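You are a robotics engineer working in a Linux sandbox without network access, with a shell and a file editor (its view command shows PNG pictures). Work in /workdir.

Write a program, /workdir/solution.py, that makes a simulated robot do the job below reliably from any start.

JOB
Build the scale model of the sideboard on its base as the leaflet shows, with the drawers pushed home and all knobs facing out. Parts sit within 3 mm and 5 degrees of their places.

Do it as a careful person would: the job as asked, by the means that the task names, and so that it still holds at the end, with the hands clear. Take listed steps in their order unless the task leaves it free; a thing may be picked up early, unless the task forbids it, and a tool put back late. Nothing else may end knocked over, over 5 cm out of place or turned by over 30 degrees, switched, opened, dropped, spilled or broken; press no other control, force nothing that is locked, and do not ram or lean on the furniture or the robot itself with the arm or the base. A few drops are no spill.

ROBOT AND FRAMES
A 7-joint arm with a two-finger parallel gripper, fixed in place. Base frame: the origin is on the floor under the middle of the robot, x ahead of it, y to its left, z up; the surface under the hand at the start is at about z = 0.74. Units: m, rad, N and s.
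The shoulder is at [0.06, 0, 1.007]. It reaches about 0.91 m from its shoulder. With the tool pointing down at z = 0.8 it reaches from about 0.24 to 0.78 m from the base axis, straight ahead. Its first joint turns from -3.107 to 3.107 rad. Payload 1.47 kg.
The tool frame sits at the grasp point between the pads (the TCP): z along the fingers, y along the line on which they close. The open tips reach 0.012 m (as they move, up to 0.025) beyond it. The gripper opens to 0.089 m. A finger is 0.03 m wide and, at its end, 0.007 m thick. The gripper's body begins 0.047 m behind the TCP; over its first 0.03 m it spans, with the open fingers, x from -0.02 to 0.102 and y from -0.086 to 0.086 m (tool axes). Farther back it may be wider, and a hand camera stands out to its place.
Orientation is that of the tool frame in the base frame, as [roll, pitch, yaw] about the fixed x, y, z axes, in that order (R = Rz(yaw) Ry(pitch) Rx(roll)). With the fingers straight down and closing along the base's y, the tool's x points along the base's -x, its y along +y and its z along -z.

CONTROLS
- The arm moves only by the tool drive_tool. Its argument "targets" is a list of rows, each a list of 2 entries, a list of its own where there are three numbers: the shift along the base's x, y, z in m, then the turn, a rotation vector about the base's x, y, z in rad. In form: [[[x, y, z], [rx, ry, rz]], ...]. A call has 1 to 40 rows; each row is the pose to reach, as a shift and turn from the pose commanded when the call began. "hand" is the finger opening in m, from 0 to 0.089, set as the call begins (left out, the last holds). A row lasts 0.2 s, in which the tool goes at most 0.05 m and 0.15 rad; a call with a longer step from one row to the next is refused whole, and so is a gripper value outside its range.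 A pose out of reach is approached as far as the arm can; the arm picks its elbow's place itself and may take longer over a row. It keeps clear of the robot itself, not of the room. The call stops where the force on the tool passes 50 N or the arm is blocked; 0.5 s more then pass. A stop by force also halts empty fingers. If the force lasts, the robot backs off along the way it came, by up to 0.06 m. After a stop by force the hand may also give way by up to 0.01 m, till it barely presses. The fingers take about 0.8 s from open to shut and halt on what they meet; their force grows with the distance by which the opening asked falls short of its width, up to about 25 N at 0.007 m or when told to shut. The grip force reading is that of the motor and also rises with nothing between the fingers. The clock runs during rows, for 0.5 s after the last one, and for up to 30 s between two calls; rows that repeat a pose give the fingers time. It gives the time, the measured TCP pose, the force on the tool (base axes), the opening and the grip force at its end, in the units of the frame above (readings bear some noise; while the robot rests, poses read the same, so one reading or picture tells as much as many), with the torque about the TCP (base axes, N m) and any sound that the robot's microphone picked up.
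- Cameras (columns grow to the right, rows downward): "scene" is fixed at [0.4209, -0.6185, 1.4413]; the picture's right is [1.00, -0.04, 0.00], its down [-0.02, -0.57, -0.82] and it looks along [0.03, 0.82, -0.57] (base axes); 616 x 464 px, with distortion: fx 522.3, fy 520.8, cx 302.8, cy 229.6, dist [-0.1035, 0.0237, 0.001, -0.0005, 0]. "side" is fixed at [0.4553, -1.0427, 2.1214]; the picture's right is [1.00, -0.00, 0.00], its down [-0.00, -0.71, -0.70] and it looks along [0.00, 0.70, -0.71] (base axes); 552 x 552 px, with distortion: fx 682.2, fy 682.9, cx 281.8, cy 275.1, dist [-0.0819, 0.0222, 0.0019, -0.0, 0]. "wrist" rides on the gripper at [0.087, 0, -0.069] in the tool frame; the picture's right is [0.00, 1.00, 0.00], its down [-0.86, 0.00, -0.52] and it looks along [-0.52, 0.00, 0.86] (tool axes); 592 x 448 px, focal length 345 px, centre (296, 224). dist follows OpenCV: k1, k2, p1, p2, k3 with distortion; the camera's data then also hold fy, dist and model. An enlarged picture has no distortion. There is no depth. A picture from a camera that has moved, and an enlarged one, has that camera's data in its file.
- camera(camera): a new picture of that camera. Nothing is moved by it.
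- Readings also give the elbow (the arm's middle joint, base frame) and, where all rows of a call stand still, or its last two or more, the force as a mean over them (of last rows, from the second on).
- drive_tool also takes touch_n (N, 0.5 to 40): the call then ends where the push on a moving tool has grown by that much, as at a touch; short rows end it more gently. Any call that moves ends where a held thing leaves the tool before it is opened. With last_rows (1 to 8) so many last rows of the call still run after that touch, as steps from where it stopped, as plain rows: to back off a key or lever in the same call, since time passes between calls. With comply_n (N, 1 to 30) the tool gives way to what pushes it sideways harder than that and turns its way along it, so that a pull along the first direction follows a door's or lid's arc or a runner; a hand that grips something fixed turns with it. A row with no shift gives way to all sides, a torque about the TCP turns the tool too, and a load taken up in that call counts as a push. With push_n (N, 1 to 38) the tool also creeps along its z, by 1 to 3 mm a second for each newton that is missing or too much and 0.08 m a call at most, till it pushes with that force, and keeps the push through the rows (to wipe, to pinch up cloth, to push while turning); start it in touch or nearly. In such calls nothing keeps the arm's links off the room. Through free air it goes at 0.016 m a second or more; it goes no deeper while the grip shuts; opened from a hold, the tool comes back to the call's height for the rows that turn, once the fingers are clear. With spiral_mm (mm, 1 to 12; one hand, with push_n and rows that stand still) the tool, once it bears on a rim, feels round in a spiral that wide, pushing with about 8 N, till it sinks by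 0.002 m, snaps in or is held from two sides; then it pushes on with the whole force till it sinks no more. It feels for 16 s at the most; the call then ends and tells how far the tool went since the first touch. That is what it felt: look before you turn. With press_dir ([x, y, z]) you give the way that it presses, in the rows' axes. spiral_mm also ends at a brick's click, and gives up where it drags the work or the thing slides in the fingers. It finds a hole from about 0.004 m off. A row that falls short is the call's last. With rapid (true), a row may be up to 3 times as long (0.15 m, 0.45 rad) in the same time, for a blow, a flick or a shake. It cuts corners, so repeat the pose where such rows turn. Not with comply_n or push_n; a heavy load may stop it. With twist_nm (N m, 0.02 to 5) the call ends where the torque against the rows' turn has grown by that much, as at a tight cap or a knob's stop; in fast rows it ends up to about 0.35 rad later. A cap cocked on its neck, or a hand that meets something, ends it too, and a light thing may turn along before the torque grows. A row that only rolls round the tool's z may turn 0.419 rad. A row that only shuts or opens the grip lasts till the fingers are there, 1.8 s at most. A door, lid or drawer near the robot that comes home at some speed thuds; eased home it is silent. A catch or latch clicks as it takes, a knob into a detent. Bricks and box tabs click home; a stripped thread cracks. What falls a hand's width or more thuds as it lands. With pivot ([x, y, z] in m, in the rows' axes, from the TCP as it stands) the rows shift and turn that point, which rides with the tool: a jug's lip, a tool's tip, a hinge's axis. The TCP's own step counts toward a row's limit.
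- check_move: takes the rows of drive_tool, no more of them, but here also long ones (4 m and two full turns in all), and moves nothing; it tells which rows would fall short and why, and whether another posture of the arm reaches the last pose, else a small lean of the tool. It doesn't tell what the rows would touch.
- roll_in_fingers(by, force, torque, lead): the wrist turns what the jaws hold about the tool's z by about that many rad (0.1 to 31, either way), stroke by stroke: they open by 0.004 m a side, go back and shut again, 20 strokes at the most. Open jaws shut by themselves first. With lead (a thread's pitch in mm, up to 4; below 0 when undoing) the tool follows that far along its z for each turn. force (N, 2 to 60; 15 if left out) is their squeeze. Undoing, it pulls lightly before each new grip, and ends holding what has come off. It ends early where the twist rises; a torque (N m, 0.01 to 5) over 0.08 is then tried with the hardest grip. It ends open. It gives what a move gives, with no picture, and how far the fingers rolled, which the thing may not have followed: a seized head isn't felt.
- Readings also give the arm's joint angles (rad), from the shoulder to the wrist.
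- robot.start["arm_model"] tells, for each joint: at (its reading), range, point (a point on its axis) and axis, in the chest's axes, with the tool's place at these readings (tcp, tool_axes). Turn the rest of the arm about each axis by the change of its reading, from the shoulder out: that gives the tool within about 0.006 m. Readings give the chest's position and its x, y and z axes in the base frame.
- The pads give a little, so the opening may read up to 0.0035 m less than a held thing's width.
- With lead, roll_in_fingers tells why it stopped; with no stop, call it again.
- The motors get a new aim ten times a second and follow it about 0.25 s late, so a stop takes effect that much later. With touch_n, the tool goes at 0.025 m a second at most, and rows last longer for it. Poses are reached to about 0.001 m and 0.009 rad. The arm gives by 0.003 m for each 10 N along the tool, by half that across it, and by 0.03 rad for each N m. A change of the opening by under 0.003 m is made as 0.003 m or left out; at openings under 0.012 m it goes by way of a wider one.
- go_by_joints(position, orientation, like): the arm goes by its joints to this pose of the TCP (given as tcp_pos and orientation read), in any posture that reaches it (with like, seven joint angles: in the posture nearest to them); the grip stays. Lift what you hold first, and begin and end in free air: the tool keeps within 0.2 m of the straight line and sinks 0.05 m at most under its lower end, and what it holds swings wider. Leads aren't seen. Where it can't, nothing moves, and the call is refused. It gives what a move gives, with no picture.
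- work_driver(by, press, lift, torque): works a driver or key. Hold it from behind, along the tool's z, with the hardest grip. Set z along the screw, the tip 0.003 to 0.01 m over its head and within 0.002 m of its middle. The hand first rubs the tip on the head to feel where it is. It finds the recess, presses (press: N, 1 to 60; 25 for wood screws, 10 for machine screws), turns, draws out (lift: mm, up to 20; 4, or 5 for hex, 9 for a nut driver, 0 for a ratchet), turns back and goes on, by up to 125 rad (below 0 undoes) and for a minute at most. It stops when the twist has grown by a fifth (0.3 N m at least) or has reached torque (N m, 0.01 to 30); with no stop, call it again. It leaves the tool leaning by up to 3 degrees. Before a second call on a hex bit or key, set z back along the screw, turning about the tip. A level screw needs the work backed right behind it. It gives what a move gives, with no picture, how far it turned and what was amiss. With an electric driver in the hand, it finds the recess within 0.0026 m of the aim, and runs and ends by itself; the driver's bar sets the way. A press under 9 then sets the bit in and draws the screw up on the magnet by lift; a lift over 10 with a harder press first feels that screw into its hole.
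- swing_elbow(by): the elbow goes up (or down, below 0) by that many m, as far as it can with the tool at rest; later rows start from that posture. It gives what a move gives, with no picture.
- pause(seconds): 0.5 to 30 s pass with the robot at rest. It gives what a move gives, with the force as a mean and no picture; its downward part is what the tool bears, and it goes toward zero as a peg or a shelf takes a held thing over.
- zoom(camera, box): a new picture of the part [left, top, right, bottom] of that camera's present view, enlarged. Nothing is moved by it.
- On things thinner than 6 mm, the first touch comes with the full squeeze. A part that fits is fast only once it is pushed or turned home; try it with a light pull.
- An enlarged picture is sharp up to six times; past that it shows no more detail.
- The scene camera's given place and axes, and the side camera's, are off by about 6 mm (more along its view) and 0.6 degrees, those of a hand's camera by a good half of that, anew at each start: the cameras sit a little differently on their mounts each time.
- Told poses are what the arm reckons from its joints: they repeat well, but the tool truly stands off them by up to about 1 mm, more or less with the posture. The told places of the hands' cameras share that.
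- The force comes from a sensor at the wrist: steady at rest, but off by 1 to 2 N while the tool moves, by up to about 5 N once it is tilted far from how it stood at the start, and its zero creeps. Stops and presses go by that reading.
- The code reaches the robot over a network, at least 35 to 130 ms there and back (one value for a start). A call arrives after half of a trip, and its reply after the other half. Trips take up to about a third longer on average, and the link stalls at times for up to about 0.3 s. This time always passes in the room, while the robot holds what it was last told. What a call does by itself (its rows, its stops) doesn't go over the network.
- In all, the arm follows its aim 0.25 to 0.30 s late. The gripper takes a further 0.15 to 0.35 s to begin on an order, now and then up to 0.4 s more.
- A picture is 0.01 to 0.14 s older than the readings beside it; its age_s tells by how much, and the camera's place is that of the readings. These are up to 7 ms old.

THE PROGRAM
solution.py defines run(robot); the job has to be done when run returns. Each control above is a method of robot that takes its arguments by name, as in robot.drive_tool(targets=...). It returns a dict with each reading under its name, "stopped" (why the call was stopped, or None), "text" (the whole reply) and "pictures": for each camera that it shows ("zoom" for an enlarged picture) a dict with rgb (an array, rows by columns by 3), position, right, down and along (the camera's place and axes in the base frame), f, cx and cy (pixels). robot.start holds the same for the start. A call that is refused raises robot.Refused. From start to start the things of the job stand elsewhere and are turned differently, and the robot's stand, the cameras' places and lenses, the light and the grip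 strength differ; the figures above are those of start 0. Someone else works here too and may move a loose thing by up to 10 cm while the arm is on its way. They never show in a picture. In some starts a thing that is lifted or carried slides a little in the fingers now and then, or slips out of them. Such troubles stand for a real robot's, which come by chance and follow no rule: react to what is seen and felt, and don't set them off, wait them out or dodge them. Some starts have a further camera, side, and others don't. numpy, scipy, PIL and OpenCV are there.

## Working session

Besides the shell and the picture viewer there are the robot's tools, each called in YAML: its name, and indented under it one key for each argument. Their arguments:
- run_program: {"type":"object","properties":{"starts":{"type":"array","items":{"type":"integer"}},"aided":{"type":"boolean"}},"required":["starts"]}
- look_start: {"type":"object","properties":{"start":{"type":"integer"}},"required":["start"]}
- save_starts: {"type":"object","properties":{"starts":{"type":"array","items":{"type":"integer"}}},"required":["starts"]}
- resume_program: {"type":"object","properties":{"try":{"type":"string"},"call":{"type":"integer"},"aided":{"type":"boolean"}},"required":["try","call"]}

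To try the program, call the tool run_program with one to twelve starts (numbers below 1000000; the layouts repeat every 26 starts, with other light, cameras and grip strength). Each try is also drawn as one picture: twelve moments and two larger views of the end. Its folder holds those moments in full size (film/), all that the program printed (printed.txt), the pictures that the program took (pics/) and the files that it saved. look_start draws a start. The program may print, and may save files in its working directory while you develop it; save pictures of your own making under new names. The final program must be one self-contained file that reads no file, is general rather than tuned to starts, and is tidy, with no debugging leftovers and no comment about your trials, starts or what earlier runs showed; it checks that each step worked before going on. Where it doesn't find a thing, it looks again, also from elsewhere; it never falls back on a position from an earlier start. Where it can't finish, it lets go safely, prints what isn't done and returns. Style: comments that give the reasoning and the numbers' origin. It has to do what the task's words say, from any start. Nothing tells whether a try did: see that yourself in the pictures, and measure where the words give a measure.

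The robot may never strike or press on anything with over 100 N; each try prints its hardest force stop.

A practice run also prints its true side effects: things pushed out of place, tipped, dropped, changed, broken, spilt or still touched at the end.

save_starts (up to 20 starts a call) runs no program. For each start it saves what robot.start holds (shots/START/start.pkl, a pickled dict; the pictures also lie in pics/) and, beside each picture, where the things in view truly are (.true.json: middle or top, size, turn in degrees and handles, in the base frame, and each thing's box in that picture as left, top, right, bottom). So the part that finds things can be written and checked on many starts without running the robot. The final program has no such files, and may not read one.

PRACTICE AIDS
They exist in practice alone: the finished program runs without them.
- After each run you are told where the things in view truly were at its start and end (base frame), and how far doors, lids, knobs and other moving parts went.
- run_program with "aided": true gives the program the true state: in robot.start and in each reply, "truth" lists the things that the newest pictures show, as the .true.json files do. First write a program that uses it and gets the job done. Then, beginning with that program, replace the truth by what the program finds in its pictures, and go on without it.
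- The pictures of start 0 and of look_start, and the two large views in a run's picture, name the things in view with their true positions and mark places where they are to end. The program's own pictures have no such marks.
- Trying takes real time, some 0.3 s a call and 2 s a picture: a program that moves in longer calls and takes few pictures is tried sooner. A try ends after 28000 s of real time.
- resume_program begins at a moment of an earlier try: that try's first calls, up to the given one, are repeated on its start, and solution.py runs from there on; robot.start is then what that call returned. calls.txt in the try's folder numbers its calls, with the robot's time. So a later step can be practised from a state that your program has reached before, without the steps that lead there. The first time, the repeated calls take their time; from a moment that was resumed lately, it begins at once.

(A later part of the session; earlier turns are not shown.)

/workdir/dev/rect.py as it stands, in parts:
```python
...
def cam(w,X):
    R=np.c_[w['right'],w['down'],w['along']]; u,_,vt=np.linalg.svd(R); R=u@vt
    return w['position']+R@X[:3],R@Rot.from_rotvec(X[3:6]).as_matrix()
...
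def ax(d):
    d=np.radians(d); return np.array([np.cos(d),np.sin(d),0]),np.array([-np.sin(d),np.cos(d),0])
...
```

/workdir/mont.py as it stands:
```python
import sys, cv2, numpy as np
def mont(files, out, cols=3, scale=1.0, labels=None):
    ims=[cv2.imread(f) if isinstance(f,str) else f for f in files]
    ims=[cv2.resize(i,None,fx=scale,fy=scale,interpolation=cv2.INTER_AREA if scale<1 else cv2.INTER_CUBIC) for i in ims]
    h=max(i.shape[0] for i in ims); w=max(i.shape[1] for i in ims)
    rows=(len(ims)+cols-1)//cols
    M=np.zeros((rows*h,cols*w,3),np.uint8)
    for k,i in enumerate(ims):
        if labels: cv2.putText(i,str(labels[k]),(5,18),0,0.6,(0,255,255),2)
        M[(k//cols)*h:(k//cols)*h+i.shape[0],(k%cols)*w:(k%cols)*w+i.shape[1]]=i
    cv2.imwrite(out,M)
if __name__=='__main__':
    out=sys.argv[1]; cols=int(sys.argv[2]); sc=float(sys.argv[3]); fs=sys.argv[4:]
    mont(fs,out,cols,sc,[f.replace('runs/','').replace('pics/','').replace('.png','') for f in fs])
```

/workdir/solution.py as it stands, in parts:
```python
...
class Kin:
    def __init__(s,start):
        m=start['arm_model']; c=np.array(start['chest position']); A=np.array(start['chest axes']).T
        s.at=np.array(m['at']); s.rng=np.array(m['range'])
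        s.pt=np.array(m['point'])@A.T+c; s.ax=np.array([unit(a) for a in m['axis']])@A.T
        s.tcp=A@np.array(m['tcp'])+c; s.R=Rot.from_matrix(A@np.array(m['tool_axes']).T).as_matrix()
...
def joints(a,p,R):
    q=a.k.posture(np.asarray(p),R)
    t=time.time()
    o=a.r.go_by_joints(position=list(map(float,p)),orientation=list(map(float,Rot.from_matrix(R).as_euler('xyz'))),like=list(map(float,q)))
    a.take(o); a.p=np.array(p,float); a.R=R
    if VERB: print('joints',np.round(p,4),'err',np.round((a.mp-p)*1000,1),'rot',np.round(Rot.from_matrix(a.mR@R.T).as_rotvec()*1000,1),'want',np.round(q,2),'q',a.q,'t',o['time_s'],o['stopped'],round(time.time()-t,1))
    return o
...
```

View /workdir/v/a.png

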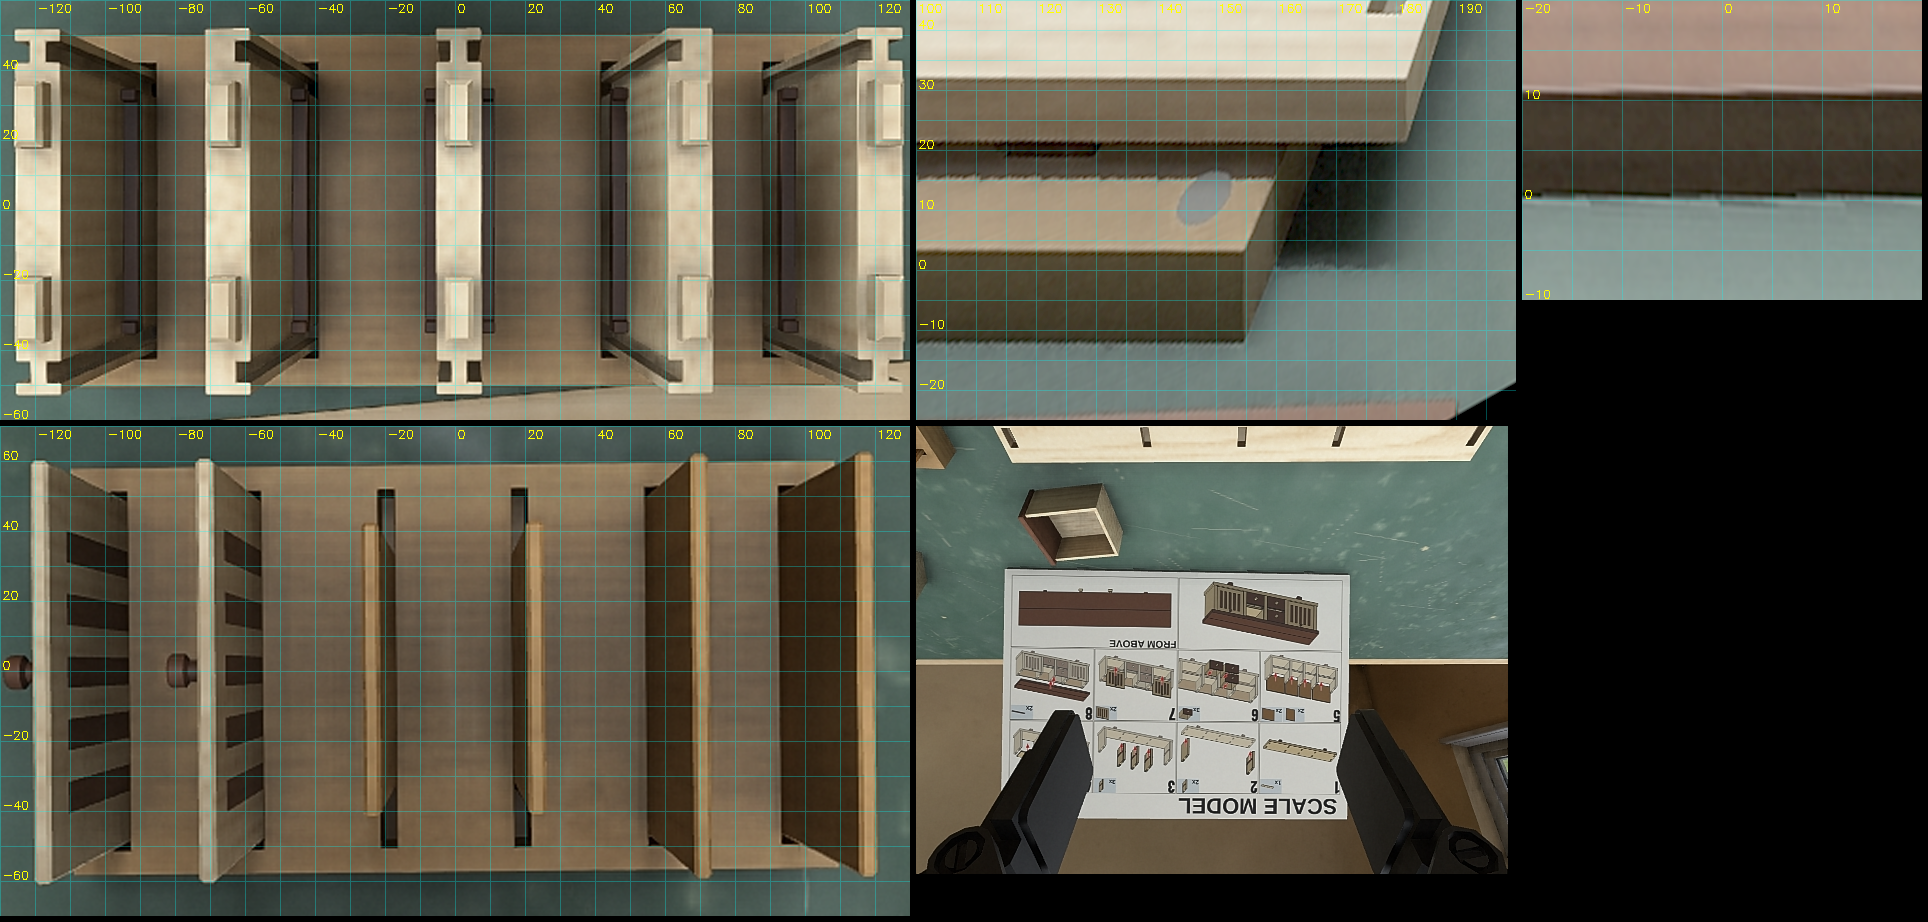

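```bash
cd /workdir; python3 - <<'EOF'
import sys; sys.path.insert(0,'dev')
from rect import *
import json
from scipy.optimize import least_squares
X=np.load('dev/X0.npy')
w=pickle.load(open('runs/004_start0/log.pkl','rb'))[0][1]; c,R=cam(w,X)
z=json.load(open('runs/002_start0/pics/001_zoom.json')); z={k:np.array(v) for k,v in z.items()}; c2,R2=cam(z,np.zeros(6))
def res(x):
    u,v=ax(x[2]); o=np.r_[x[:2],0.742]; up=v*np.sin(x[5])+Z*np.cos(x[5])
    P=[o+u*x[3]/2,o-u*x[3]/2,o-u*x[3]/2+up*x[4],o+u*x[3]/2+up*x[4]]
    r=[]
    for p,q in zip(P[:3],[(89,143),(433,149),(431,393)]):
        y=R.T@(p-c); r+=list(y[:2]/y[2]*w['f']+[296,224]-q)
    for p,q in zip(P[1:],[(6,344),(121,31),(552,160)]):
        y=R2.T@(p-c2); r+=list((y[:2]/y[2]*z['f']+[z['cx'],z['cy']]-q-x[6:8])*.3)
    return np.r_[r,x[6:8]*.03]
s=least_squares(res,[.53,.45,-45,.36,.26,.45,0,0]); print(s.x,np.degrees(s.x[5]),res(s.x).round(1))
EOF
```

```text
[  0.59891666   0.43644397 -46.67351727   0.42378151   0.30407011
   0.5220982  -10.51983781   4.33105906] 29.914023448230147 [-0.1  0.3  0.2 -0.3 -0.1  0.2  0.  -0.5  0.2  0.1 -0.2  0.4 -0.3  0.1]
```

```bash
mkdir -p /workdir/src; cd /workdir/src; cat > a_geom.py <<'EOF'
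"""Builds the scale model of the sideboard as its leaflet shows.

Every part is known as a set of boxes. A part is located by laying the edges of those boxes
over the edges in the hand camera's pictures: where it lies, again just before the fingers
close, in the hand over its place, and once more when it has been let go. The same boxes keep
the hand clear of everything on the bench. Parts go in by touch, and the depth that they reach
tells whether they are seated.

Lengths are in mm and poses are 4 x 4 matrices; metres appear only in the calls to the robot.
The model's frame stands on the middle of its base: x to the right as seen from the front,
y to the back, z up. The front is the side that faces the robot, as the leaflet does.
"""
import itertools

import cv2
import numpy as np
from scipy.spatial.transform import Rotation

TABLE = 740.0
X, Y, Z = np.eye(3)


class Trouble(Exception):
    """A step did not work out; the message says which and how."""


# ---------------------------------------------------------------------------- poses

def pose(shift=(0, 0, 0), turn=(0, 0, 0)):
    """A pose from a shift and a rotation vector."""
    result = np.eye(4)
    result[:3, :3] = Rotation.from_rotvec(turn).as_matrix()
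    result[:3, 3] = shift
    return result


def spin(axis, degrees):
    return pose(turn=np.radians(degrees) * np.asarray(axis, float))


def inverse(frame):
    return np.linalg.inv(frame)


def apply(frame, points):
    return np.asarray(points, float) @ frame[:3, :3].T + frame[:3, 3]


def shifted(frame, shift):
    """The pose moved along the robot's axes."""
    return pose(shift) @ frame


def turn_of(frame):
    return Rotation.from_matrix(frame[:3, :3]).as_rotvec()


def angle_between(first, second):
    return np.degrees(np.linalg.norm(turn_of(first @ inverse(second))))


def distance(first, second):
    return np.linalg.norm(first[:3, 3] - second[:3, 3])


def heading(vector):
    return np.degrees(np.arctan2(vector[1], vector[0]))


def wrapped(degrees):
    return (degrees + 180.0) % 360.0 - 180.0


# ---------------------------------------------------------------------------- shapes

def block(x, y, z, chamfer=0.2, upright_chamfer=None):
    """A box; each extent is a width about zero or a pair of limits.

    Edges that are not chamfered are rounded by about 0.2 mm. A chamfer of None marks a box
    that only stands in for a round thing and has no edges to look for.
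    """
    limits = np.array([sorted(e) if np.ndim(e) else (-e / 2, e / 2) for e in (x, y, z)], float)
    return limits[:, 0], limits[:, 1], chamfer, chamfer if upright_chamfer is None else upright_chamfer


class Solids:
    """Boxes somewhere in the room, as things that hide others or stand in the way."""

    def __init__(self, axes=(), centres=(), halves=()):
        self.axes = np.reshape(axes, (-1, 3, 3))
        self.centres = np.reshape(centres, (-1, 3))
        self.halves = np.reshape(halves, (-1, 3))

    @classmethod
    def of(cls, blocks):
        low, high = (np.array([b[k] for b in blocks]) for k in (0, 1))
        return cls([np.eye(3)] * len(low), (low + high) / 2, (high - low) / 2)

    def __add__(self, other):
        return Solids(np.r_[self.axes, other.axes], np.r_[self.centres, other.centres],
                      np.r_[self.halves, other.halves])

    def at(self, frame):
        return Solids(frame[:3, :3] @ self.axes, apply(frame, self.centres), self.halves)

    def grown(self, margin):
        return Solids(self.axes, self.centres, self.halves + margin)

    def corners(self):
        signs = np.array(list(itertools.product((-1, 1), repeat=3)))
        return self.centres[:, None] + np.einsum("mij,mkj->mki", self.axes, self.halves[:, None] * signs)

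    def local(self, points):
        """The points in the frame of each box, by box and point."""
        return (points[None] - self.centres[:, None]) @ self.axes

    def contain(self, points):
        return (np.abs(self.local(points)) <= self.halves[:, None]).all(2).any(0)

    def hide(self, points, eyes):
        """For each point, whether a box cuts the line from it to the eye."""
        start = self.local(points)
        way = self.local(np.atleast_2d(eyes)) - start
        way[np.abs(way) < 1e-9] = 1e-9
        first, second = ((s * self.halves[:, None] - start) / way for s in (-1, 1))
        enter, leave = np.minimum(first, second).max(2), np.maximum(first, second).min(2)
        return ((enter < leave) & (leave > 0) & (enter < 1)).any(0)

    def gap(self, other, enough=60.0):
        """The least gap between the two sets, from their separating axes; below 0 they overlap."""
        between = other.centres[None] - self.centres[:, None]
        radii = np.linalg.norm(self.halves, axis=1)[:, None] + np.linalg.norm(other.halves, axis=1)
        i, j = np.nonzero(np.linalg.norm(between, axis=2) - radii < enough)
        if not len(i):
            return enough
        mine, theirs = self.axes[i].transpose(0, 2, 1), other.axes[j].transpose(0, 2, 1)
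        crossed = np.cross(mine[:, :, None], theirs[:, None]).reshape(-1, 9, 3)
        length = np.linalg.norm(crossed, axis=2, keepdims=True)
        crossed = np.where(length > 1e-3, crossed / np.maximum(length, 1e-3), mine[:, :1])
        axes = np.concatenate([mine, theirs, crossed], axis=1)
        apart = (np.abs(axes @ between[i, j, :, None]) - np.abs(axes @ self.axes[i]) @ self.halves[i, :, None]
                 - np.abs(axes @ other.axes[j]) @ other.halves[j, :, None])
        return min(enough, apart.max(1).min())


class Shape:
    """A rigid thing made of boxes, with points spread along its outer edges."""

    def __init__(self, name, blocks, holes=(), spacing=3.0):
        self.name, self.blocks, self.solids = name, blocks, Solids.of(blocks)
        self.corners = self.solids.corners().reshape(-1, 3)
        hollow = Solids.of(holes) if holes else Solids()
        quadrants = np.array(list(itertools.product((-1, 1), repeat=2)))
        found = {}
        for low, high, *chamfers in [*blocks, *holes]:
            for axis in range(3 if chamfers[0] is not None else 0):
                across = np.delete(np.eye(3), axis, axis=0)
                length, chamfer = high[axis] - low[axis], chamfers[axis == 2]
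                count = max(2, round(length / spacing))
                for quadrant in quadrants:
                    points = np.tile(np.where(quadrant @ across > 0, high, low), (count, 1))
                    points[:, axis] = low[axis] + chamfer + (length - 2 * chamfer) * (np.arange(count) + 0.5) / count
                    # An outer edge has wood in just one of the four quadrants round it.
                    probes = points + 0.1 * (quadrants @ across)[:, None]
                    wood = np.array([self.solids.contain(p) & ~hollow.contain(p) for p in probes])
                    for k in np.flatnonzero(wood.sum(0) == 1):
                        normals = -quadrants[wood[:, k].argmax()][:, None] * across
                        found[tuple(points[k].round(1))] = (points[k], np.eye(3)[axis], normals, chamfer, length)
        self.points, self.tangents, self.normals, self.chamfers, lengths = map(np.array, zip(*found.values()))
        # Short edges fix what long ones leave free, so they must not be outvoted.
        self.weights = np.minimum(1.0, np.sqrt(12.0 / lengths))


def wall_shape(name, sides):
    """An upright: 10 x 80 x 90 with 7 mm tenons; grooves and a shelf ledge on the given sides."""
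    blocks = [block(10, 65, 90), block((-1.7 if -1 in sides else -5, 1.7), 75, 90)]
    for end in (-1, 1):
        blocks += [block(10, (37.5 * end, 40 * end), 90), block(6, (14 * end, 28 * end), 104, 1.2, 0.2)]
        blocks += [block((5 * s, 9 * s), (29 * end, 32 * end), (-3, 0), 0.4) for s in sides]
    return Shape(name, blocks + [block((5 * s, 9 * s), 64, (-7, -3), 0.4) for s in sides])


def group_shape(name, blocks, members):
    """A holder together with what stands in it, to be recognised as a whole."""
    moved = [(low + at, high + at, *rest) for shape, at in members for low, high, *rest in shape.blocks]
    return Shape(name, blocks + moved, spacing=5.0)


# The kit's sizes were measured in rectified close-ups of the hand camera. Each part has the
# model's axes, as it stands in the model, and its origin in the middle of its main body.
WALL_X = (-174.0, -72.0, 0.0, 72.0, 174.0)
BAY_X = tuple((a + b) / 2 for a, b in zip(WALL_X, WALL_X[1:]))
BASE_TOP = TABLE + 32.0
BASE = Shape("base", [block(364, 80, (-11, 0)), block(320, 106, (-32, -17), None)],
             [block((x - 3.25, x + 3.25), (13.75 * s, 28.25 * s), (-8, 1)) for x in WALL_X for s in (-1, 1)])
END = wall_shape("end", (1,))
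DIVIDER = wall_shape("divider", (-1, 1))
WIDE_SHELF = Shape("wide shelf", [block(91, 56, 6, 0.8)])
NARROW_SHELF = Shape("narrow shelf", [block(61, 56, 6, 0.8)])
WIDE_BOARD = Shape("wide backboard", [block(98, 4, 89, 0.8)])
NARROW_BOARD = Shape("narrow backboard", [block(68, 4, 89, 0.8)])
DOOR_KNOB = np.array([0.0, -8.0, 36.5])
DOOR = Shape("door", [block(98, 4, 89, 0.8), block(8, (-11, -2), (32.5, 40.5), None)])
DRAWER = Shape("drawer", [block(61, (-36, -31), 41, 0.6), block(9.5, (-46, -36), 9.5, None),
                          block((-29, -26), (-31, 36), (-20.5, 15.5)), block((26, 29), (-31, 36), (-20.5, 15.5)),
                          block(52, (33, 36), (-20.5, 15.5)), block(52, (-31, 33), (-20.5, -17.5))])
PLANK = Shape("top plank", [block(370, 41.6, 11)])

# The holders have their origins on the bench top. Parts stand 8 mm above it in the racks' slots.
WALL_SLOTS = [np.array([46.0 * k, 0, 60]) for k in range(-2, 3)]
BOARD_SLOTS = [np.array([0, 38.0 * (k - 2.5), 52.5]) for k in range(6)]
SHELF_SPOTS = [(shape, np.array([x, y, 21])) for shape, x in ((WIDE_SHELF, -47), (NARROW_SHELF, 62))
               for y in (-48, 48)]
WALL_RACK = Shape("wall rack", [block(228, 100, (0, 24))])
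BOARD_RACK = Shape("board rack", [block(116, 228, (0, 24))])
TRAY = Shape("tray", [block(208, 132, (0, 4), None), block(210, (-66, -30), (4, 18)), block(210, (30, 66), (4, 18))])
FULL_WALL_RACK = group_shape("wall rack", WALL_RACK.blocks, [(Shape("", [block(10, 80, 90)]), at) for at in WALL_SLOTS])
FULL_BOARD_RACK = group_shape("board rack", BOARD_RACK.blocks, [
    (NARROW_BOARD if abs(at[1]) < 20 else WIDE_BOARD, at) for at in BOARD_SLOTS])
FULL_TRAY = group_shape("tray", TRAY.blocks, SHELF_SPOTS)
# The leaflet leans back by 30 degrees from its lower edge; the second box is its prop.
LEAFLET = Shape("leaflet", [block(422, (0, 3), (2, 304)), block(422, (3, 80), (60, 280), None)], spacing=8.0)
LEAFLET_LEAN = spin(X, -30)


class Thing:
    """A shape at a pose in the robot's frame."""

    def __init__(self, shape, frame):
        self.shape, self.frame = shape, frame

    def solids(self):
        return self.shape.solids.at(self.frame)


def solids_of(things):
    return sum((thing.solids() for thing in things), Solids())


# ---------------------------------------------------------------------------- the hand

# The camera's nominal mount in the tool frame: columns are its right, down and along.
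MOUNT = pose((86.7, 0, -69.3), (0, -np.arcsin(0.517), 0)) @ spin(Z, 90)


def tip_reach(opening):
    """How far the tips lie beyond the TCP: the fingers swing on 55 mm links (fitted by touch)."""
    return np.sqrt(55.0 ** 2 - (opening / 2 - 10) ** 2) - 30.0


def fingers(opening):
    """Pads, their backing, knuckles and links in the tool frame, from pictures of the hand."""
    tip, blocks = tip_reach(opening), []
    for side in (-1, 1):
        for width, thickness, near, far in ((30, 7, 0, 38), (17, 13, 7, 50), (26, 20, 36, 55), (24, 45, 50, 110)):
            blocks.append(block(width, (side * opening / 2, side * (opening / 2 + thickness)), (tip - far, tip - near)))
    return Solids.of(blocks)


# Palm, gripper with wrist, and the camera on its bracket.
HAND_BODY = Solids.of([block(46, 90, (-85, -47)), block((-60, 45), 100, (-290, -85)), block((45, 112), 50, (-140, -47))])


def hand(opening):
    return fingers(opening) + HAND_BODY


EOF
cat > b_vision.py <<'EOF'
# ---------------------------------------------------------------------------- pictures

def edge_field(image):
    """Edge direction (as a doubled angle) times a strength that saturates at 1.

    Gradients count relative to the brightness, so that shade and exposure matter little. Steps
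    under about 3 % a pixel, such as wood grain and noise, stay weak.
    """
    image = cv2.GaussianBlur(image, (0, 0), 0.7)
    scale = 8 * (image.mean(2, keepdims=True) + 40)
    gx, gy = cv2.Sobel(image, cv2.CV_32F, 1, 0) / scale, cv2.Sobel(image, cv2.CV_32F, 0, 1) / scale
    xx, yy, xy = (gx * gx).mean(2), (gy * gy).mean(2), (gx * gy).mean(2)
    field = np.dstack([xx - yy, 2 * xy]) / (xx + yy + 0.03 ** 2)[..., None]
    return cv2.GaussianBlur(field.astype(np.float32), (0, 0), 0.6)


def doubled(normals):
    return np.stack([normals[..., 0] ** 2 - normals[..., 1] ** 2, 2 * normals[..., 0] * normals[..., 1]], axis=-1)


def told_camera(picture):
    frame = np.eye(4)
    frame[:3, :3] = Rotation.from_matrix(np.c_[picture["right"], picture["down"], picture["along"]]).as_matrix()
    frame[:3, 3] = 1000 * np.asarray(picture["position"])
    return frame


class Lens:
    """How the camera really sits, as a correction to its told pose; shared by all views."""

    def __init__(self):
        self.offset = np.eye(4)


class View:
    """One picture of the hand camera."""

    def __init__(self, picture, lens, opening):
        self.image = picture["rgb"].astype(np.float32)
        self.size = np.array(self.image.shape[1::-1])
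        self.focal, self.centre = picture["f"], np.array([picture["cx"], picture["cy"]])
        self.told, self.lens = told_camera(picture), lens
        self.tool = self.told @ inverse(MOUNT)
        self.fingers = fingers(opening).grown(0.7).at(self.tool)

    @property
    def camera(self):
        return self.told @ self.lens.offset

    def pixels(self, seen):
        """Array coordinates of points that are given in the camera's frame."""
        return seen[..., :2] / np.maximum(seen[..., 2:], 1.0) * self.focal + self.centre - 0.5

    def shows(self, points, blockers):
        seen = apply(inverse(self.camera), points)
        pixels = self.pixels(seen)
        shown = (seen[:, 2] > 10) & (pixels > 3).all(1) & (pixels < self.size - 4).all(1)
        shown[shown] = ~(blockers + self.fingers).hide(points[shown], self.camera[:3, 3])
        return shown

    def colours(self, points):
        where = self.pixels(apply(inverse(self.camera), points)).astype(np.float32)
        return cv2.remap(self.image, where[None], None, cv2.INTER_LINEAR)[0]

    def edges(self, shape, frame, blockers):
        """The shape's edge points that show: their places on it, normals in the picture, weights."""
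        to_camera = inverse(self.camera) @ frame
        towards = inverse(to_camera)[:3, 3] - shape.points
        towards /= np.linalg.norm(towards, axis=1, keepdims=True)
        facing = np.einsum("nkj,nj->nk", shape.normals, towards)
        use = (facing.max(1) > 0.03) & (np.abs((towards * shape.tangents).sum(1)) < 0.985)
        outside = shape.points + 0.25 * shape.normals.sum(1)
        use[use] = self.shows(apply(frame, outside[use]), blockers + shape.solids.at(frame))
        normals, facing = shape.normals[use], facing[use]
        # A chamfer has two edges. The one that shows best is the outline, or else the one
        # beside the face that looks up less, since the light comes from above.
        lit = normals @ frame[2, :3]
        outline = facing.min(1) < 0
        darker = np.where(np.abs(lit[:, 0] - lit[:, 1]) > 0.3, lit.argmin(1), facing.argmin(1))
        on_face = np.where(outline, np.where(facing.sum(1) > 0, facing.argmin(1), facing.argmax(1)), darker)
        points = shape.points[use] - shape.chamfers[use, None] * normals[np.arange(len(normals)), 1 - on_face]
        along = self.pixels(apply(to_camera, points + shape.tangents[use])) - self.pixels(apply(to_camera, points))
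        along /= np.linalg.norm(along, axis=1, keepdims=True) + 1e-9
        return points, along[:, ::-1] * (1, -1), shape.weights[use]

    def crossings(self, seen, normals, reach):
        """The four strongest picture edges within reach (mm) of each point, along its normal."""
        pixels = self.pixels(seen)
        span = max(reach * self.focal / np.median(seen[:, 2]), 3.0)
        step = max(span / 12, 0.5)
        offsets = step * np.arange(-round(span / step) - 2, round(span / step) + 3)
        image = cv2.GaussianBlur(self.image, (0, 0), max(0.6, 0.7 * step))
        line = pixels[:, None] + offsets[:, None] * normals[:, None]
        sideways = max(1.5, step) * (normals[:, ::-1] * (1, -1))[:, None]
        profile = sum(cv2.remap(image, (line + k * sideways).astype(np.float32), None, cv2.INTER_LINEAR,
                                borderMode=cv2.BORDER_REPLICATE) for k in (-1, 0, 1)) / 3
        slope = np.sqrt(((profile[:, 2:] - profile[:, :-2]) ** 2).mean(2)) * max(1.0, 1 / step)
        before, here, after = slope[:, :-2], slope[:, 1:-1], slope[:, 2:]
        strength = np.where((here > before) & (here >= after), here / (profile[:, 2:-2].mean(2) + 40), 0)
        vertex = offsets[2:-2] + step * 0.5 * (before - after) / np.minimum(before - 2 * here + after, -1e-6)
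        best = np.argsort(-strength, axis=1)[:, :4]
        strength = np.take_along_axis(strength, best, 1)
        strength = np.where(strength > 0.03, strength ** 2 / (strength ** 2 + 0.08 ** 2), 0)
        return (pixels * normals).sum(1, keepdims=True) + np.take_along_axis(vertex, best, 1), strength

    def plan(self, ground, size, height):
        """The picture laid out on a level plane; ground maps the plan's pixels to the robot's x, y."""
        columns, rows = np.meshgrid(np.arange(size[0]), np.arange(size[1]))
        points = np.dstack([np.dstack([columns, rows, np.ones_like(rows)]) @ ground.T, np.full(rows.shape, height)])
        where = self.pixels(apply(inverse(self.camera), points)).astype(np.float32)
        free = np.ones(self.image.shape[:2], np.uint8)
        for corners in self.fingers.grown(3.0).corners():
            seen = apply(inverse(self.camera), corners)
            if seen[:, 2].min() > 10:
                cv2.fillConvexPoly(free, cv2.convexHull(self.pixels(seen).astype(np.int32)), 0)
        valid = cv2.erode(cv2.remap(free, where, None, cv2.INTER_NEAREST), np.ones((5, 5)))
        return cv2.remap(self.image, where, None, cv2.INTER_LINEAR), valid


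# ---------------------------------------------------------------------------- fitting shapes

class Fit:
    """A fitted pose; score is the share of the shown edges that the pictures bear out."""

    def __init__(self, frame, score=0.0, shown=0.0, pivot=np.eye(4), covariance=np.eye(6) * 1e4):
        self.frame, self.score, self.shown = frame, score, shown
        self.pivot, self.covariance = pivot, covariance

    def doubt(self, point, direction):
        """The standard deviation of a point of the shape along a direction in the robot's frame."""
        lever = apply(inverse(self.pivot) @ self.frame, point)
        direction = self.pivot[:3, :3].T @ direction
        row = np.r_[direction, np.cross(lever, direction)]
        return np.sqrt(row @ self.covariance @ row)


def leeway(x, y, z, about_x, about_y, about_z):
    """Spreads of a pose in mm and degrees, as a vector in mm and radians."""
    return np.r_[x, y, z, np.radians([about_x, about_y, about_z])]


def refine(views, shape, start, spread, blockers, pivot=None, reaches=(2.0, 1.0, 0.6), calibrate=False):
    """Moves the shape until its edges lie on those in the pictures.

    spread is how far it may be from start, along and about the axes of pivot (the robot's axes
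    at the shape's origin by default). With calibrate, the camera's seat is fitted as well.
    """
    pivot = pose(start[:3, 3]) if pivot is None else pivot
    seat = leeway(5, 5, 5, 0.6, 0.6, 0.6) if calibrate else np.full(6, 1e-6)
    prior = np.diag(1 / np.r_[spread, seat] ** 2)
    lens, first_seat = views[0].lens, views[0].lens.offset
    change, frame = np.zeros(12), start
    for reach in reaches:
        found = []
        for view in views:
            points, normals, weights = view.edges(shape, frame, blockers)
            if len(points) > 3:
                seen = apply(inverse(view.camera) @ frame, points)
                found.append((view, points, normals, weights, *view.crossings(seen, normals, reach)))
        if not found:
            return Fit(start)
        for width in reach * np.array([0.6, 0.5, 0.4, 0.3, 0.25]):
            normal, right, borne, shown = prior.copy(), -prior @ change, 0.0, 0.0
            for view, points, normals, weights, places, strengths in found:
                seen = apply(inverse(view.camera) @ frame, points)
                pixel = seen[:, 2:] / view.focal
                misses = (places - (view.pixels(seen) * normals).sum(1, keepdims=True)) * pixel
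                trust = strengths / (1 + (misses / np.maximum(width, 0.7 * pixel)) ** 2) ** 2
                pick = np.arange(len(points)), trust.argmax(1)
                # Errors along one edge are alike, so each point is given a generous 0.3 mm.
                weight = weights * trust[pick] / (0.3 ** 2 + pixel[:, 0] ** 2)
                slope = np.c_[normals, -(normals * seen[:, :2]).sum(1) / seen[:, 2]]
                turned = slope @ (inverse(view.camera) @ pivot)[:3, :3]
                lever = apply(inverse(pivot) @ frame, points) - change[:3]
                rows = np.c_[turned, np.cross(lever, turned), -slope, -np.cross(seen, slope)]
                normal += rows.T @ (weight[:, None] * rows)
                right += rows.T @ (weight * misses[pick])
                hit = (np.abs(misses) < np.maximum(0.4, pixel)) * np.minimum(1.0, 2 * strengths)
                borne, shown = borne + weights @ hit.max(1), shown + weights.sum()
            change += np.linalg.solve(normal, right)
            frame = pivot @ pose(change[:3], change[3:6]) @ inverse(pivot) @ start
            if calibrate:
                lens.offset = first_seat @ pose(change[6:9], change[9:])
    return Fit(frame, borne / shown, shown, pivot, np.linalg.inv(normal)[:6, :6])


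def search(views, shape, start, spans, blockers, pivot=None, step=1.0, keep=3):
    """Tries a grid of poses within spans of start (as in refine) and gives the best distinct ones."""
    pivot = pose(start[:3, 3]) if pivot is None else pivot
    to_pivot = inverse(pivot) @ start
    seen = [(view, *view.edges(shape, start, blockers)) for view in views]
    seen = [entry for entry in seen if len(entry[1]) > 3]
    if not seen:
        return []
    lever = np.linalg.norm(apply(to_pivot, np.concatenate([entry[1] for entry in seen])), axis=1)
    steps = np.r_[[step] * 3, [1.5 * step / np.percentile(lever, 85)] * 3]
    grids = [s * np.arange(-int(span / s), int(span / s) + 1) for span, s in zip(spans, steps)]
    shifts = np.array(list(itertools.product(*grids[:3])))
    turns = np.array(list(itertools.product(*grids[3:])))
    scores = np.zeros((len(turns), len(shifts)))
    for view, *edges in seen:
        points, normals, weights = (column[::len(edges[0]) // 250 + 1] for column in edges)
        to_camera = inverse(view.camera) @ pivot
        points = apply(to_pivot, points)
        shrink = min(1.0, 1.3 / step * np.median(apply(to_camera, points)[:, 2]) / view.focal)
        field = edge_field(cv2.resize(view.image, None, fx=shrink, fy=shrink, interpolation=cv2.INTER_AREA))
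        wanted = doubled(normals) * weights[:, None]
        for k, turn in enumerate(turns):
            moved = apply(to_camera @ pose(turn=turn), points) + (shifts @ to_camera[:3, :3].T)[:, None]
            where = ((view.pixels(moved) + 0.5) * shrink - 0.5).astype(np.float32)
            scores[k] += np.einsum("snk,nk->s", cv2.remap(field, where, None, cv2.INTER_LINEAR), wanted)
    best = []
    for index in np.argsort(-scores, axis=None)[:300]:
        change = np.r_[shifts[index % len(shifts)], turns[index // len(shifts)]]
        if len(best) < keep and all(np.abs((change - other) / steps).max() > 2.5 for other in best):
            best.append(change)
    return [pivot @ pose(change[:3], change[3:]) @ to_pivot for change in best]


def locate(views, shape, start, spans, spread, blockers, pivot=None, step=1.0):
    """Search, then refine; gives the fit that the pictures bear out best."""
    guesses = search(views, shape, start, spans, blockers, pivot, step)
    fits = [refine(views, shape, guess, spread, blockers, pivot, (2 * step, 1.0, 0.6)) for guess in guesses]
    return max(fits, key=lambda fit: fit.score, default=Fit(start))


class Plan:
    """A rectangle of the bench in which shapes are looked for at any place and heading."""

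    PIXEL = 2.0

    def __init__(self, views, frame, xs, ys):
        self.views, self.frame, self.fields = views, frame, {}
        self.size = (int((xs[1] - xs[0]) / self.PIXEL), int((ys[1] - ys[0]) / self.PIXEL))
        self.ground = np.c_[self.PIXEL * frame[:2, :2], apply(frame, (xs[0], ys[0], 0))[:2]]

    def field(self, height):
        """Edges at this height agree between the views; those at other heights smear out."""
        if height not in self.fields:
            plans = [view.plan(self.ground, self.size, height) for view in self.views]
            total = sum(edge_field(image) * valid[..., None] for image, valid in plans)
            count = np.maximum(sum(valid for _, valid in plans), 1)[..., None]
            self.fields[height] = cv2.GaussianBlur((total / count).astype(np.float32), (0, 0), 0.8)
        return self.fields[height]

    def candidates(self, shape, rest, count, headings=360):
        """The likeliest poses of the shape when it rests as in rest, by the edges of its top faces."""
        points, tangents = apply(rest, shape.points), shape.tangents @ rest[:3, :3].T
        above = apply(rest, shape.points + 0.25 * shape.normals.sum(1))
        top = ((shape.normals @ rest[2, :3]).max(1) > 0.4) & (np.abs(tangents[:, 2]) < 0.2)
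        top &= ~shape.solids.at(rest).hide(above, above + 500 * Z) & (points[:, 2] > TABLE + 2)
        levels = []
        while top.any() and len(levels) < 2:
            level = max((top & (np.abs(points[:, 2] - z) < 5.5) for z in np.unique(points[top, 2].round())), key=np.sum)
            if not levels or level.sum() > 0.3 * levels[0].sum():
                levels.append(level)
            top &= ~level
        radius = np.linalg.norm(points[:, :2], axis=1).max()
        half = int(radius / self.PIXEL) + 2
        best, best_heading = np.full(self.size[::-1], -1.0), np.zeros(self.size[::-1])
        for angle in np.linspace(0, headings, int(np.radians(headings) * radius / 4.0), endpoint=False):
            turn, score = spin(Z, angle)[:2, :2], 0.0
            for level in levels:
                kernel = np.zeros((2 * half + 1, 2 * half + 1, 2), np.float32)
                cells = np.round(points[level, :2] @ turn.T / self.PIXEL).astype(int) + half
                np.add.at(kernel, (cells[:, 1], cells[:, 0]), -doubled(tangents[level, :2] @ turn.T))
                field = self.field(round(np.median(points[level, 2])))
                score = score + sum(cv2.filter2D(field[..., k], -1, kernel[..., k], borderType=cv2.BORDER_CONSTANT)
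                                    for k in (0, 1))
            best_heading[score > best] = angle
            best = np.maximum(best, score)
        peaks = np.argwhere((best == cv2.dilate(best, np.ones((7, 7)))) & (best > 0))
        peaks = sorted(peaks, key=lambda peak: -best[tuple(peak)])[:count]
        offset = heading(self.frame[:3, 0])
        return [pose((*self.ground @ (column, row, 1), 0)) @ spin(Z, offset + best_heading[row, column]) @ rest
                for row, column in peaks]


EOF
cat > c_arm.py <<'EOF'
# ---------------------------------------------------------------------------- the arm

class Kinematics:
    """The arm's joints, from the model that the robot gives at the start."""

    def __init__(self, start):
        model, chest = start["arm_model"], np.eye(4)
        chest[:3, :3] = np.transpose(start["chest axes"])
        chest[:3, 3] = 1000 * np.array(start["chest position"])
        self.zero, self.limits = np.array(model["at"]), np.array(model["range"])
        self.points = apply(chest, 1000 * np.array(model["point"]))
        self.axes = np.array(model["axis"]) @ chest[:3, :3].T
        self.axes /= np.linalg.norm(self.axes, axis=1, keepdims=True)
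        self.tool = chest @ pose(1000 * np.array(model["tcp"]),
                                 Rotation.from_matrix(np.transpose(model["tool_axes"])).as_rotvec())
        self.shoulder = self.points[1]
        # The sixth joint can be as far from the shoulder as the straight arm is long. It lies
        # behind the TCP and off the tool's axis, on the side that the last joint turns it to.
        self.length = np.linalg.norm(self.points[3] - self.shoulder) + np.linalg.norm(self.points[5] - self.points[3])
        wrist = apply(inverse(self.tool), self.points[5])
        self.behind, self.aside = -wrist[2], np.hypot(*wrist[:2])

    def spare_reach(self, tool):
        """How much further the arm could stretch with the tool at this pose."""
        shoulder = apply(inverse(tool), self.shoulder)
        return self.length - np.hypot(np.hypot(*shoulder[:2]) - self.aside, shoulder[2] + self.behind)

    def forward(self, angles):
        turns = Rotation.from_rotvec(self.axes * (angles - self.zero)[:, None]).as_matrix()
        frame, link, points, axes = np.eye(4), np.eye(4), [], []
        for point, axis, turn in zip(self.points, self.axes, turns):
            points.append(apply(frame, point))
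            axes.append(frame[:3, :3] @ axis)
            link[:3, :3], link[:3, 3] = turn, point - turn @ point
            frame = frame @ link
        return frame @ self.tool, np.array(points), np.array(axes)

    def polar(self, tool):
        """Bearing and radius about the first joint, height, then the tool's roll and lean.

        A roll of 0 has the camera on the far side. The last joint follows the roll, and cannot
        pass through 180 degrees, where the camera faces the robot.
        """
        out = tool[:3, 3] - self.shoulder
        relative = spin(Z, -heading(out)) @ tool @ spin(X, 180)
        lean = np.cross(Z, relative[:3, 2])
        lean *= np.arccos(np.clip(relative[2, 2], -1, 1)) / (np.linalg.norm(lean) + 1e-12)
        roll = heading((pose(turn=-lean) @ relative)[:3, 0])
        return np.array([heading(out), np.hypot(*out[:2]), tool[2, 3], roll, *np.degrees(lean[:2])])

    def from_polar(self, polar):
        bearing, radius, height, roll, *lean = polar
        return (pose((*self.shoulder[:2], height)) @ spin(Z, bearing) @ pose((radius, 0, 0), np.radians([*lean, 0]))
                @ spin(Z, roll) @ spin(X, 180))

    def posture(self, tool):
        """Joint angles for the pose with the elbow straight up, or None."""
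        if self.spare_reach(tool) < 2:
            return None
        bearing, _, _, roll, *_ = self.polar(tool)
        angles, free = np.array([np.radians(bearing), 0.2, 0, 1.5, 0, 1.3, -np.radians(roll)]), [0, 1, 3, 4, 5, 6]
        for _ in range(40):
            reached, points, axes = self.forward(angles)
            # A radian is weighed as 300 mm, about the length of the hand.
            error = np.r_[tool[:3, 3] - reached[:3, 3], 300 * turn_of(tool @ inverse(reached))]
            if np.linalg.norm(error) < 0.3:
                inside = (angles > self.limits[:, 0] + 0.05) & (angles < self.limits[:, 1] - 0.05)
                return angles if inside.all() else None
            slope = np.r_[np.cross(axes, reached[:3, 3] - points).T, 300 * axes.T][:, free]
            step = slope.T @ np.linalg.solve(slope @ slope.T + 25 * np.eye(6), error)
            angles[free] += step * min(1.0, 0.5 / np.abs(step).max())
        return None

    def strain(self, tool):
        """0 for an easy pose; it grows near the limits of reach and roll and with a straight wrist."""
        angles = self.posture(tool)
        if angles is None or abs(angles[6]) > 2.85:
            return np.inf
        return (max(0.0, 1 - self.spare_reach(tool) / 15) + 2 * max(0.0, abs(angles[6]) - 2.3)
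                + 8 * max(0.0, 0.35 - angles[5]) + max(0.0, abs(angles[4]) - 1.2))


class Arm:
    """Moves the hand and takes its pictures.

    Poses are kept in the frame that the camera's told pose implies: that reading has no noise,
    while the TCP's reading has a small steady offset from it and some noise.
    """

    def __init__(self, robot):
        self.robot, self.lens, self.joints = robot, Lens(), Kinematics(robot.start)
        self.bias, self.pictures = np.zeros(3), 0
        self.read(robot.start)
        self.whole = View(robot.start["pictures"]["wrist"], self.lens, self.opening)
        self.anchor(self.whole)

    def read(self, reply):
        self.reading = pose(1000 * np.array(reply["tcp_pos"]), Rotation.from_euler("xyz", reply["orientation"]).as_rotvec())
        self.at = shifted(self.reading, self.bias)
        self.opening = 1000 * reply["gripper_width"]
        self.angles = np.array(reply["joint angles"])
        self.force = np.array(reply["contact_force"])

    def anchor(self, view):
        """Takes the view's pose as the one that the next rows start from."""
        self.pictures += 1
        self.bias += (view.tool[:3, 3] - self.reading[:3, 3] - self.bias) / min(self.pictures, 8)
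        self.at = self.aim = view.tool

    def look(self, points=None, margin=12.0):
        """A picture, enlarged as far as it still holds the points with a margin (mm) round them."""
        zoom, whole = 1.0, self.whole
        if points is not None:
            seen = apply(inverse(self.at @ MOUNT @ self.lens.offset), points)
            seen = seen[seen[:, 2] > 20]
            if len(seen):
                pixels, rim = whole.pixels(seen), margin * whole.focal / seen[:, 2:]
                low = np.clip((pixels - rim).min(0), 0, whole.size)
                high = np.clip((pixels + rim).max(0), 0, whole.size)
                zoom = min(6.0, (whole.size / np.maximum(high - low, 1)).min())
        if zoom < 1.1:
            picture = self.robot.camera(camera="wrist")["pictures"]["wrist"]
        else:
            half = whole.size / zoom / 2
            middle = np.clip((low + high) / 2, half, whole.size - half)
            box = np.r_[middle - half, middle + half].round().astype(int).tolist()
            picture = self.robot.zoom(camera="wrist", box=box)["pictures"]["zoom"]
        view = View(picture, self.lens, self.opening)
        self.anchor(view)
        return view

    def follow(self, path, **options):
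        """Drives through the poses; gives the reason if the robot stops on the way."""
        path = list(path)
        while path:
            rows = []
            # A call has 40 rows at most, and a rotation vector is only clear below half a turn.
            while path and len(rows) < 40 and angle_between(path[0], self.aim) < 170:
                last = path.pop(0)
                rows.append([((last[:3, 3] - self.aim[:3, 3]) / 1000).tolist(), turn_of(last @ inverse(self.aim)).tolist()])
            reply = self.robot.drive_tool(targets=rows, **options)
            self.read(reply)
            if reply["stopped"]:
                self.aim = self.at
                return reply["stopped"]
            self.aim = last
        return None

    def line(self, goal, step=45.0, start=None):
        """Rows along a straight line, within the limits of 50 mm and 0.15 rad a row."""
        start = self.aim if start is None else start
        turn = turn_of(goal @ inverse(start))
        count = int(np.ceil(max(distance(goal, start) / step, np.linalg.norm(turn) / 0.14, 1)))
        return [pose(start[:3, 3] + share * (goal - start)[:3, 3], share * turn) @ pose(turn=turn_of(start))
                for share in np.arange(1, count + 1) / count]

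    def go(self, goal, step=45.0, **options):
        """A straight move; the repeated last row lets the arm, which follows late, come to rest."""
        return self.follow(self.line(goal, step) + [goal], **options)

    def feel(self, goal, force, step=3.0):
        """A slow straight move that ends at a touch; gives how far short of the goal it ended."""
        way = goal[:3, 3] - self.aim[:3, 3]
        stopped = self.go(goal, step, touch_n=force)
        return (goal - self.at)[:3, 3] @ way / np.linalg.norm(way) if stopped else 0.0

    def grip(self, opening):
        self.follow([self.aim], hand=min(opening, 89.0) / 1000)

    def routes(self, goal):
        """Ways to the goal: up, round the first joint and down; the low and direct ones first."""
        first, last = self.joints.polar(self.aim), self.joints.polar(goal)
        for rise, radius in sorted(itertools.product(range(0, 330, 30), (2000, 520, 400)),
                                   key=lambda way: way[0] + 60 * (way[1] < 2000) + 30 * (way[1] < 500)):
            corners = [first]
            for end, inward in ((first, False), (first, True), (last, True), (last, False)):
                corner = end.copy()
                corner[2] = max(first[2], last[2]) + rise
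                corner[1] = min(end[1], radius) if inward else end[1]
                corners.append(corner)
            corners.append(last)
            path = [self.aim]
            for start, end in zip(corners, corners[1:]):
                change = np.abs(end - start)
                length = np.linalg.norm([np.radians(change[0]) * max(start[1], end[1]), change[1], change[2]])
                turn = abs((end - start)[0] + (end - start)[3]) + np.hypot(*change[4:])
                count = int(np.ceil(max(length / 42, turn / 7.5) - 0.01))
                for k in range(1, count + 1):
                    polar = start + (end - start) * k / count
                    while self.joints.spare_reach(self.joints.from_polar(polar)) < 2 and polar[1] > 300:
                        polar[1] -= 3
                    path += self.line(self.joints.from_polar(polar), 48.0, path[-1])
            yield path[1:] + [goal]

    def travel(self, goal, obstacles, load=Solids(), opening=None):
        """Goes to the goal through free air, with the load (in the tool frame) clear of everything."""
        body = hand(self.opening) + load
        options = {}
        if opening is not None:
            body, options = body + fingers(opening), {"hand": min(opening, 89.0) / 1000}
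        ends = [(end, body.at(end).gap(obstacles)) for end in (self.aim, goal)]

        def needed(tool):
            # 20 mm covers cut corners and the obstacles' uncertainty; less will do near the ends.
            return min([20.0] + [gap - 1.5 + 0.25 * np.linalg.norm((tool - end)[:2, 3]) for end, gap in ends])

        for path in self.routes(goal):
            if all(body.at(tool).gap(obstacles, 25.0) > needed(tool) for tool in path):
                stopped = self.follow(path + [goal], **options)
                if stopped:
                    raise Trouble(f"the arm stopped on its way: {stopped}")
                return
        raise Trouble("there is no free way for the hand")

    def view_pose(self, point, away, obstacles, bearings=(0, 45, -45, 90, -90, 135, -135), slants=(0, 15, 31, -15, -30)):
        """An easy pose from which the camera sees the point, from as straight above as can be."""
        options = []
        for (rank, slant), (order, roll) in itertools.product(enumerate(slants), enumerate(bearings)):
            upright = spin(Z, heading(point - self.joints.shoulder) + roll) @ spin(X, 180)
            tool = upright @ spin(Y, np.degrees(np.arcsin(-MOUNT[0, 2])) - slant)
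            tool = shifted(tool, point - apply(tool @ MOUNT, (0, 0, away)))
            options.append((0.3 * rank + 0.05 * order, tool))
        best, best_cost = None, np.inf
        for cost, tool in sorted(options, key=lambda option: option[0]):
            if cost < best_cost and hand(89.0).at(tool).gap(obstacles) > 20:
                cost += self.joints.strain(tool)
                if cost < best_cost:
                    best, best_cost = tool, cost
        return best


EOF
cat > /workdir/dev/survey_collect.py <<'EOF'
import pickle
def run(robot):
    arm=Arm(robot); views=[]
    ring=[-60,-25,10,45,80,115]
    if arm.joints.polar(arm.at)[0]>27: ring=ring[::-1]
    for b in ring:
        tool=arm.joints.from_polar([b,560,1230,0,0,-31.1])
        arm.travel(tool,Solids()); views.append(arm.look())
    pickle.dump([dict(rgb=v.image.astype(np.uint8),told=v.told,f=v.focal,c=v.centre) for v in views],open('views.pkl','wb'))
    print(arm.angles,robot.start['time_s'])
EOF
cat a_geom.py b_vision.py c_arm.py ../dev/survey_collect.py > ../solution.py; cd ..; python3 - <<'EOF'
import time; t=time.time()
from solution import *
print(time.time()-t,[(s.name,len(s.points)) for s in (BASE,END,DIVIDER,DRAWER,PLANK,FULL_TRAY,FULL_WALL_RACK)])
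np.set_printoptions(precision=3,suppress=True,linewidth=200)
print(MOUNT)
k=Kinematics(pickle.load(open('shots/0/start.pkl','rb'))); print(k.length,k.behind,k.aside)
T=k.from_polar([45,560,1230,0,0,-31.1]); print(T@MOUNT,k.polar(T),k.posture(T),k.spare_reach(T))
EOF
```

```text
0.7795944213867188 [('base', 608), ('end', 578), ('divider', 732), ('drawer', 337), ('top plank', 564), ('tray', 512), ('wall rack', 784)]
[[  0.     -0.856  -0.517  86.7  ]
 [  1.      0.      0.      0.   ]
 [  0.     -0.517   0.856 -69.3  ]
 [  0.      0.      0.      1.   ]]
648.7932454228193 246.86021192295175 76.00826119150031
[[   0.707   -0.707   -0.     483.063]
 [  -0.707   -0.707   -0.     423.163]
 [   0.       0.001   -1.    1334.123]
 [   0.       0.       0.       1.   ]] [  45.   560.  1230.    -0.    -0.   -31.1] [ 0.785 -0.074  0.     1.582  0.     1.092 -0.   ] 109.17916142250692
```

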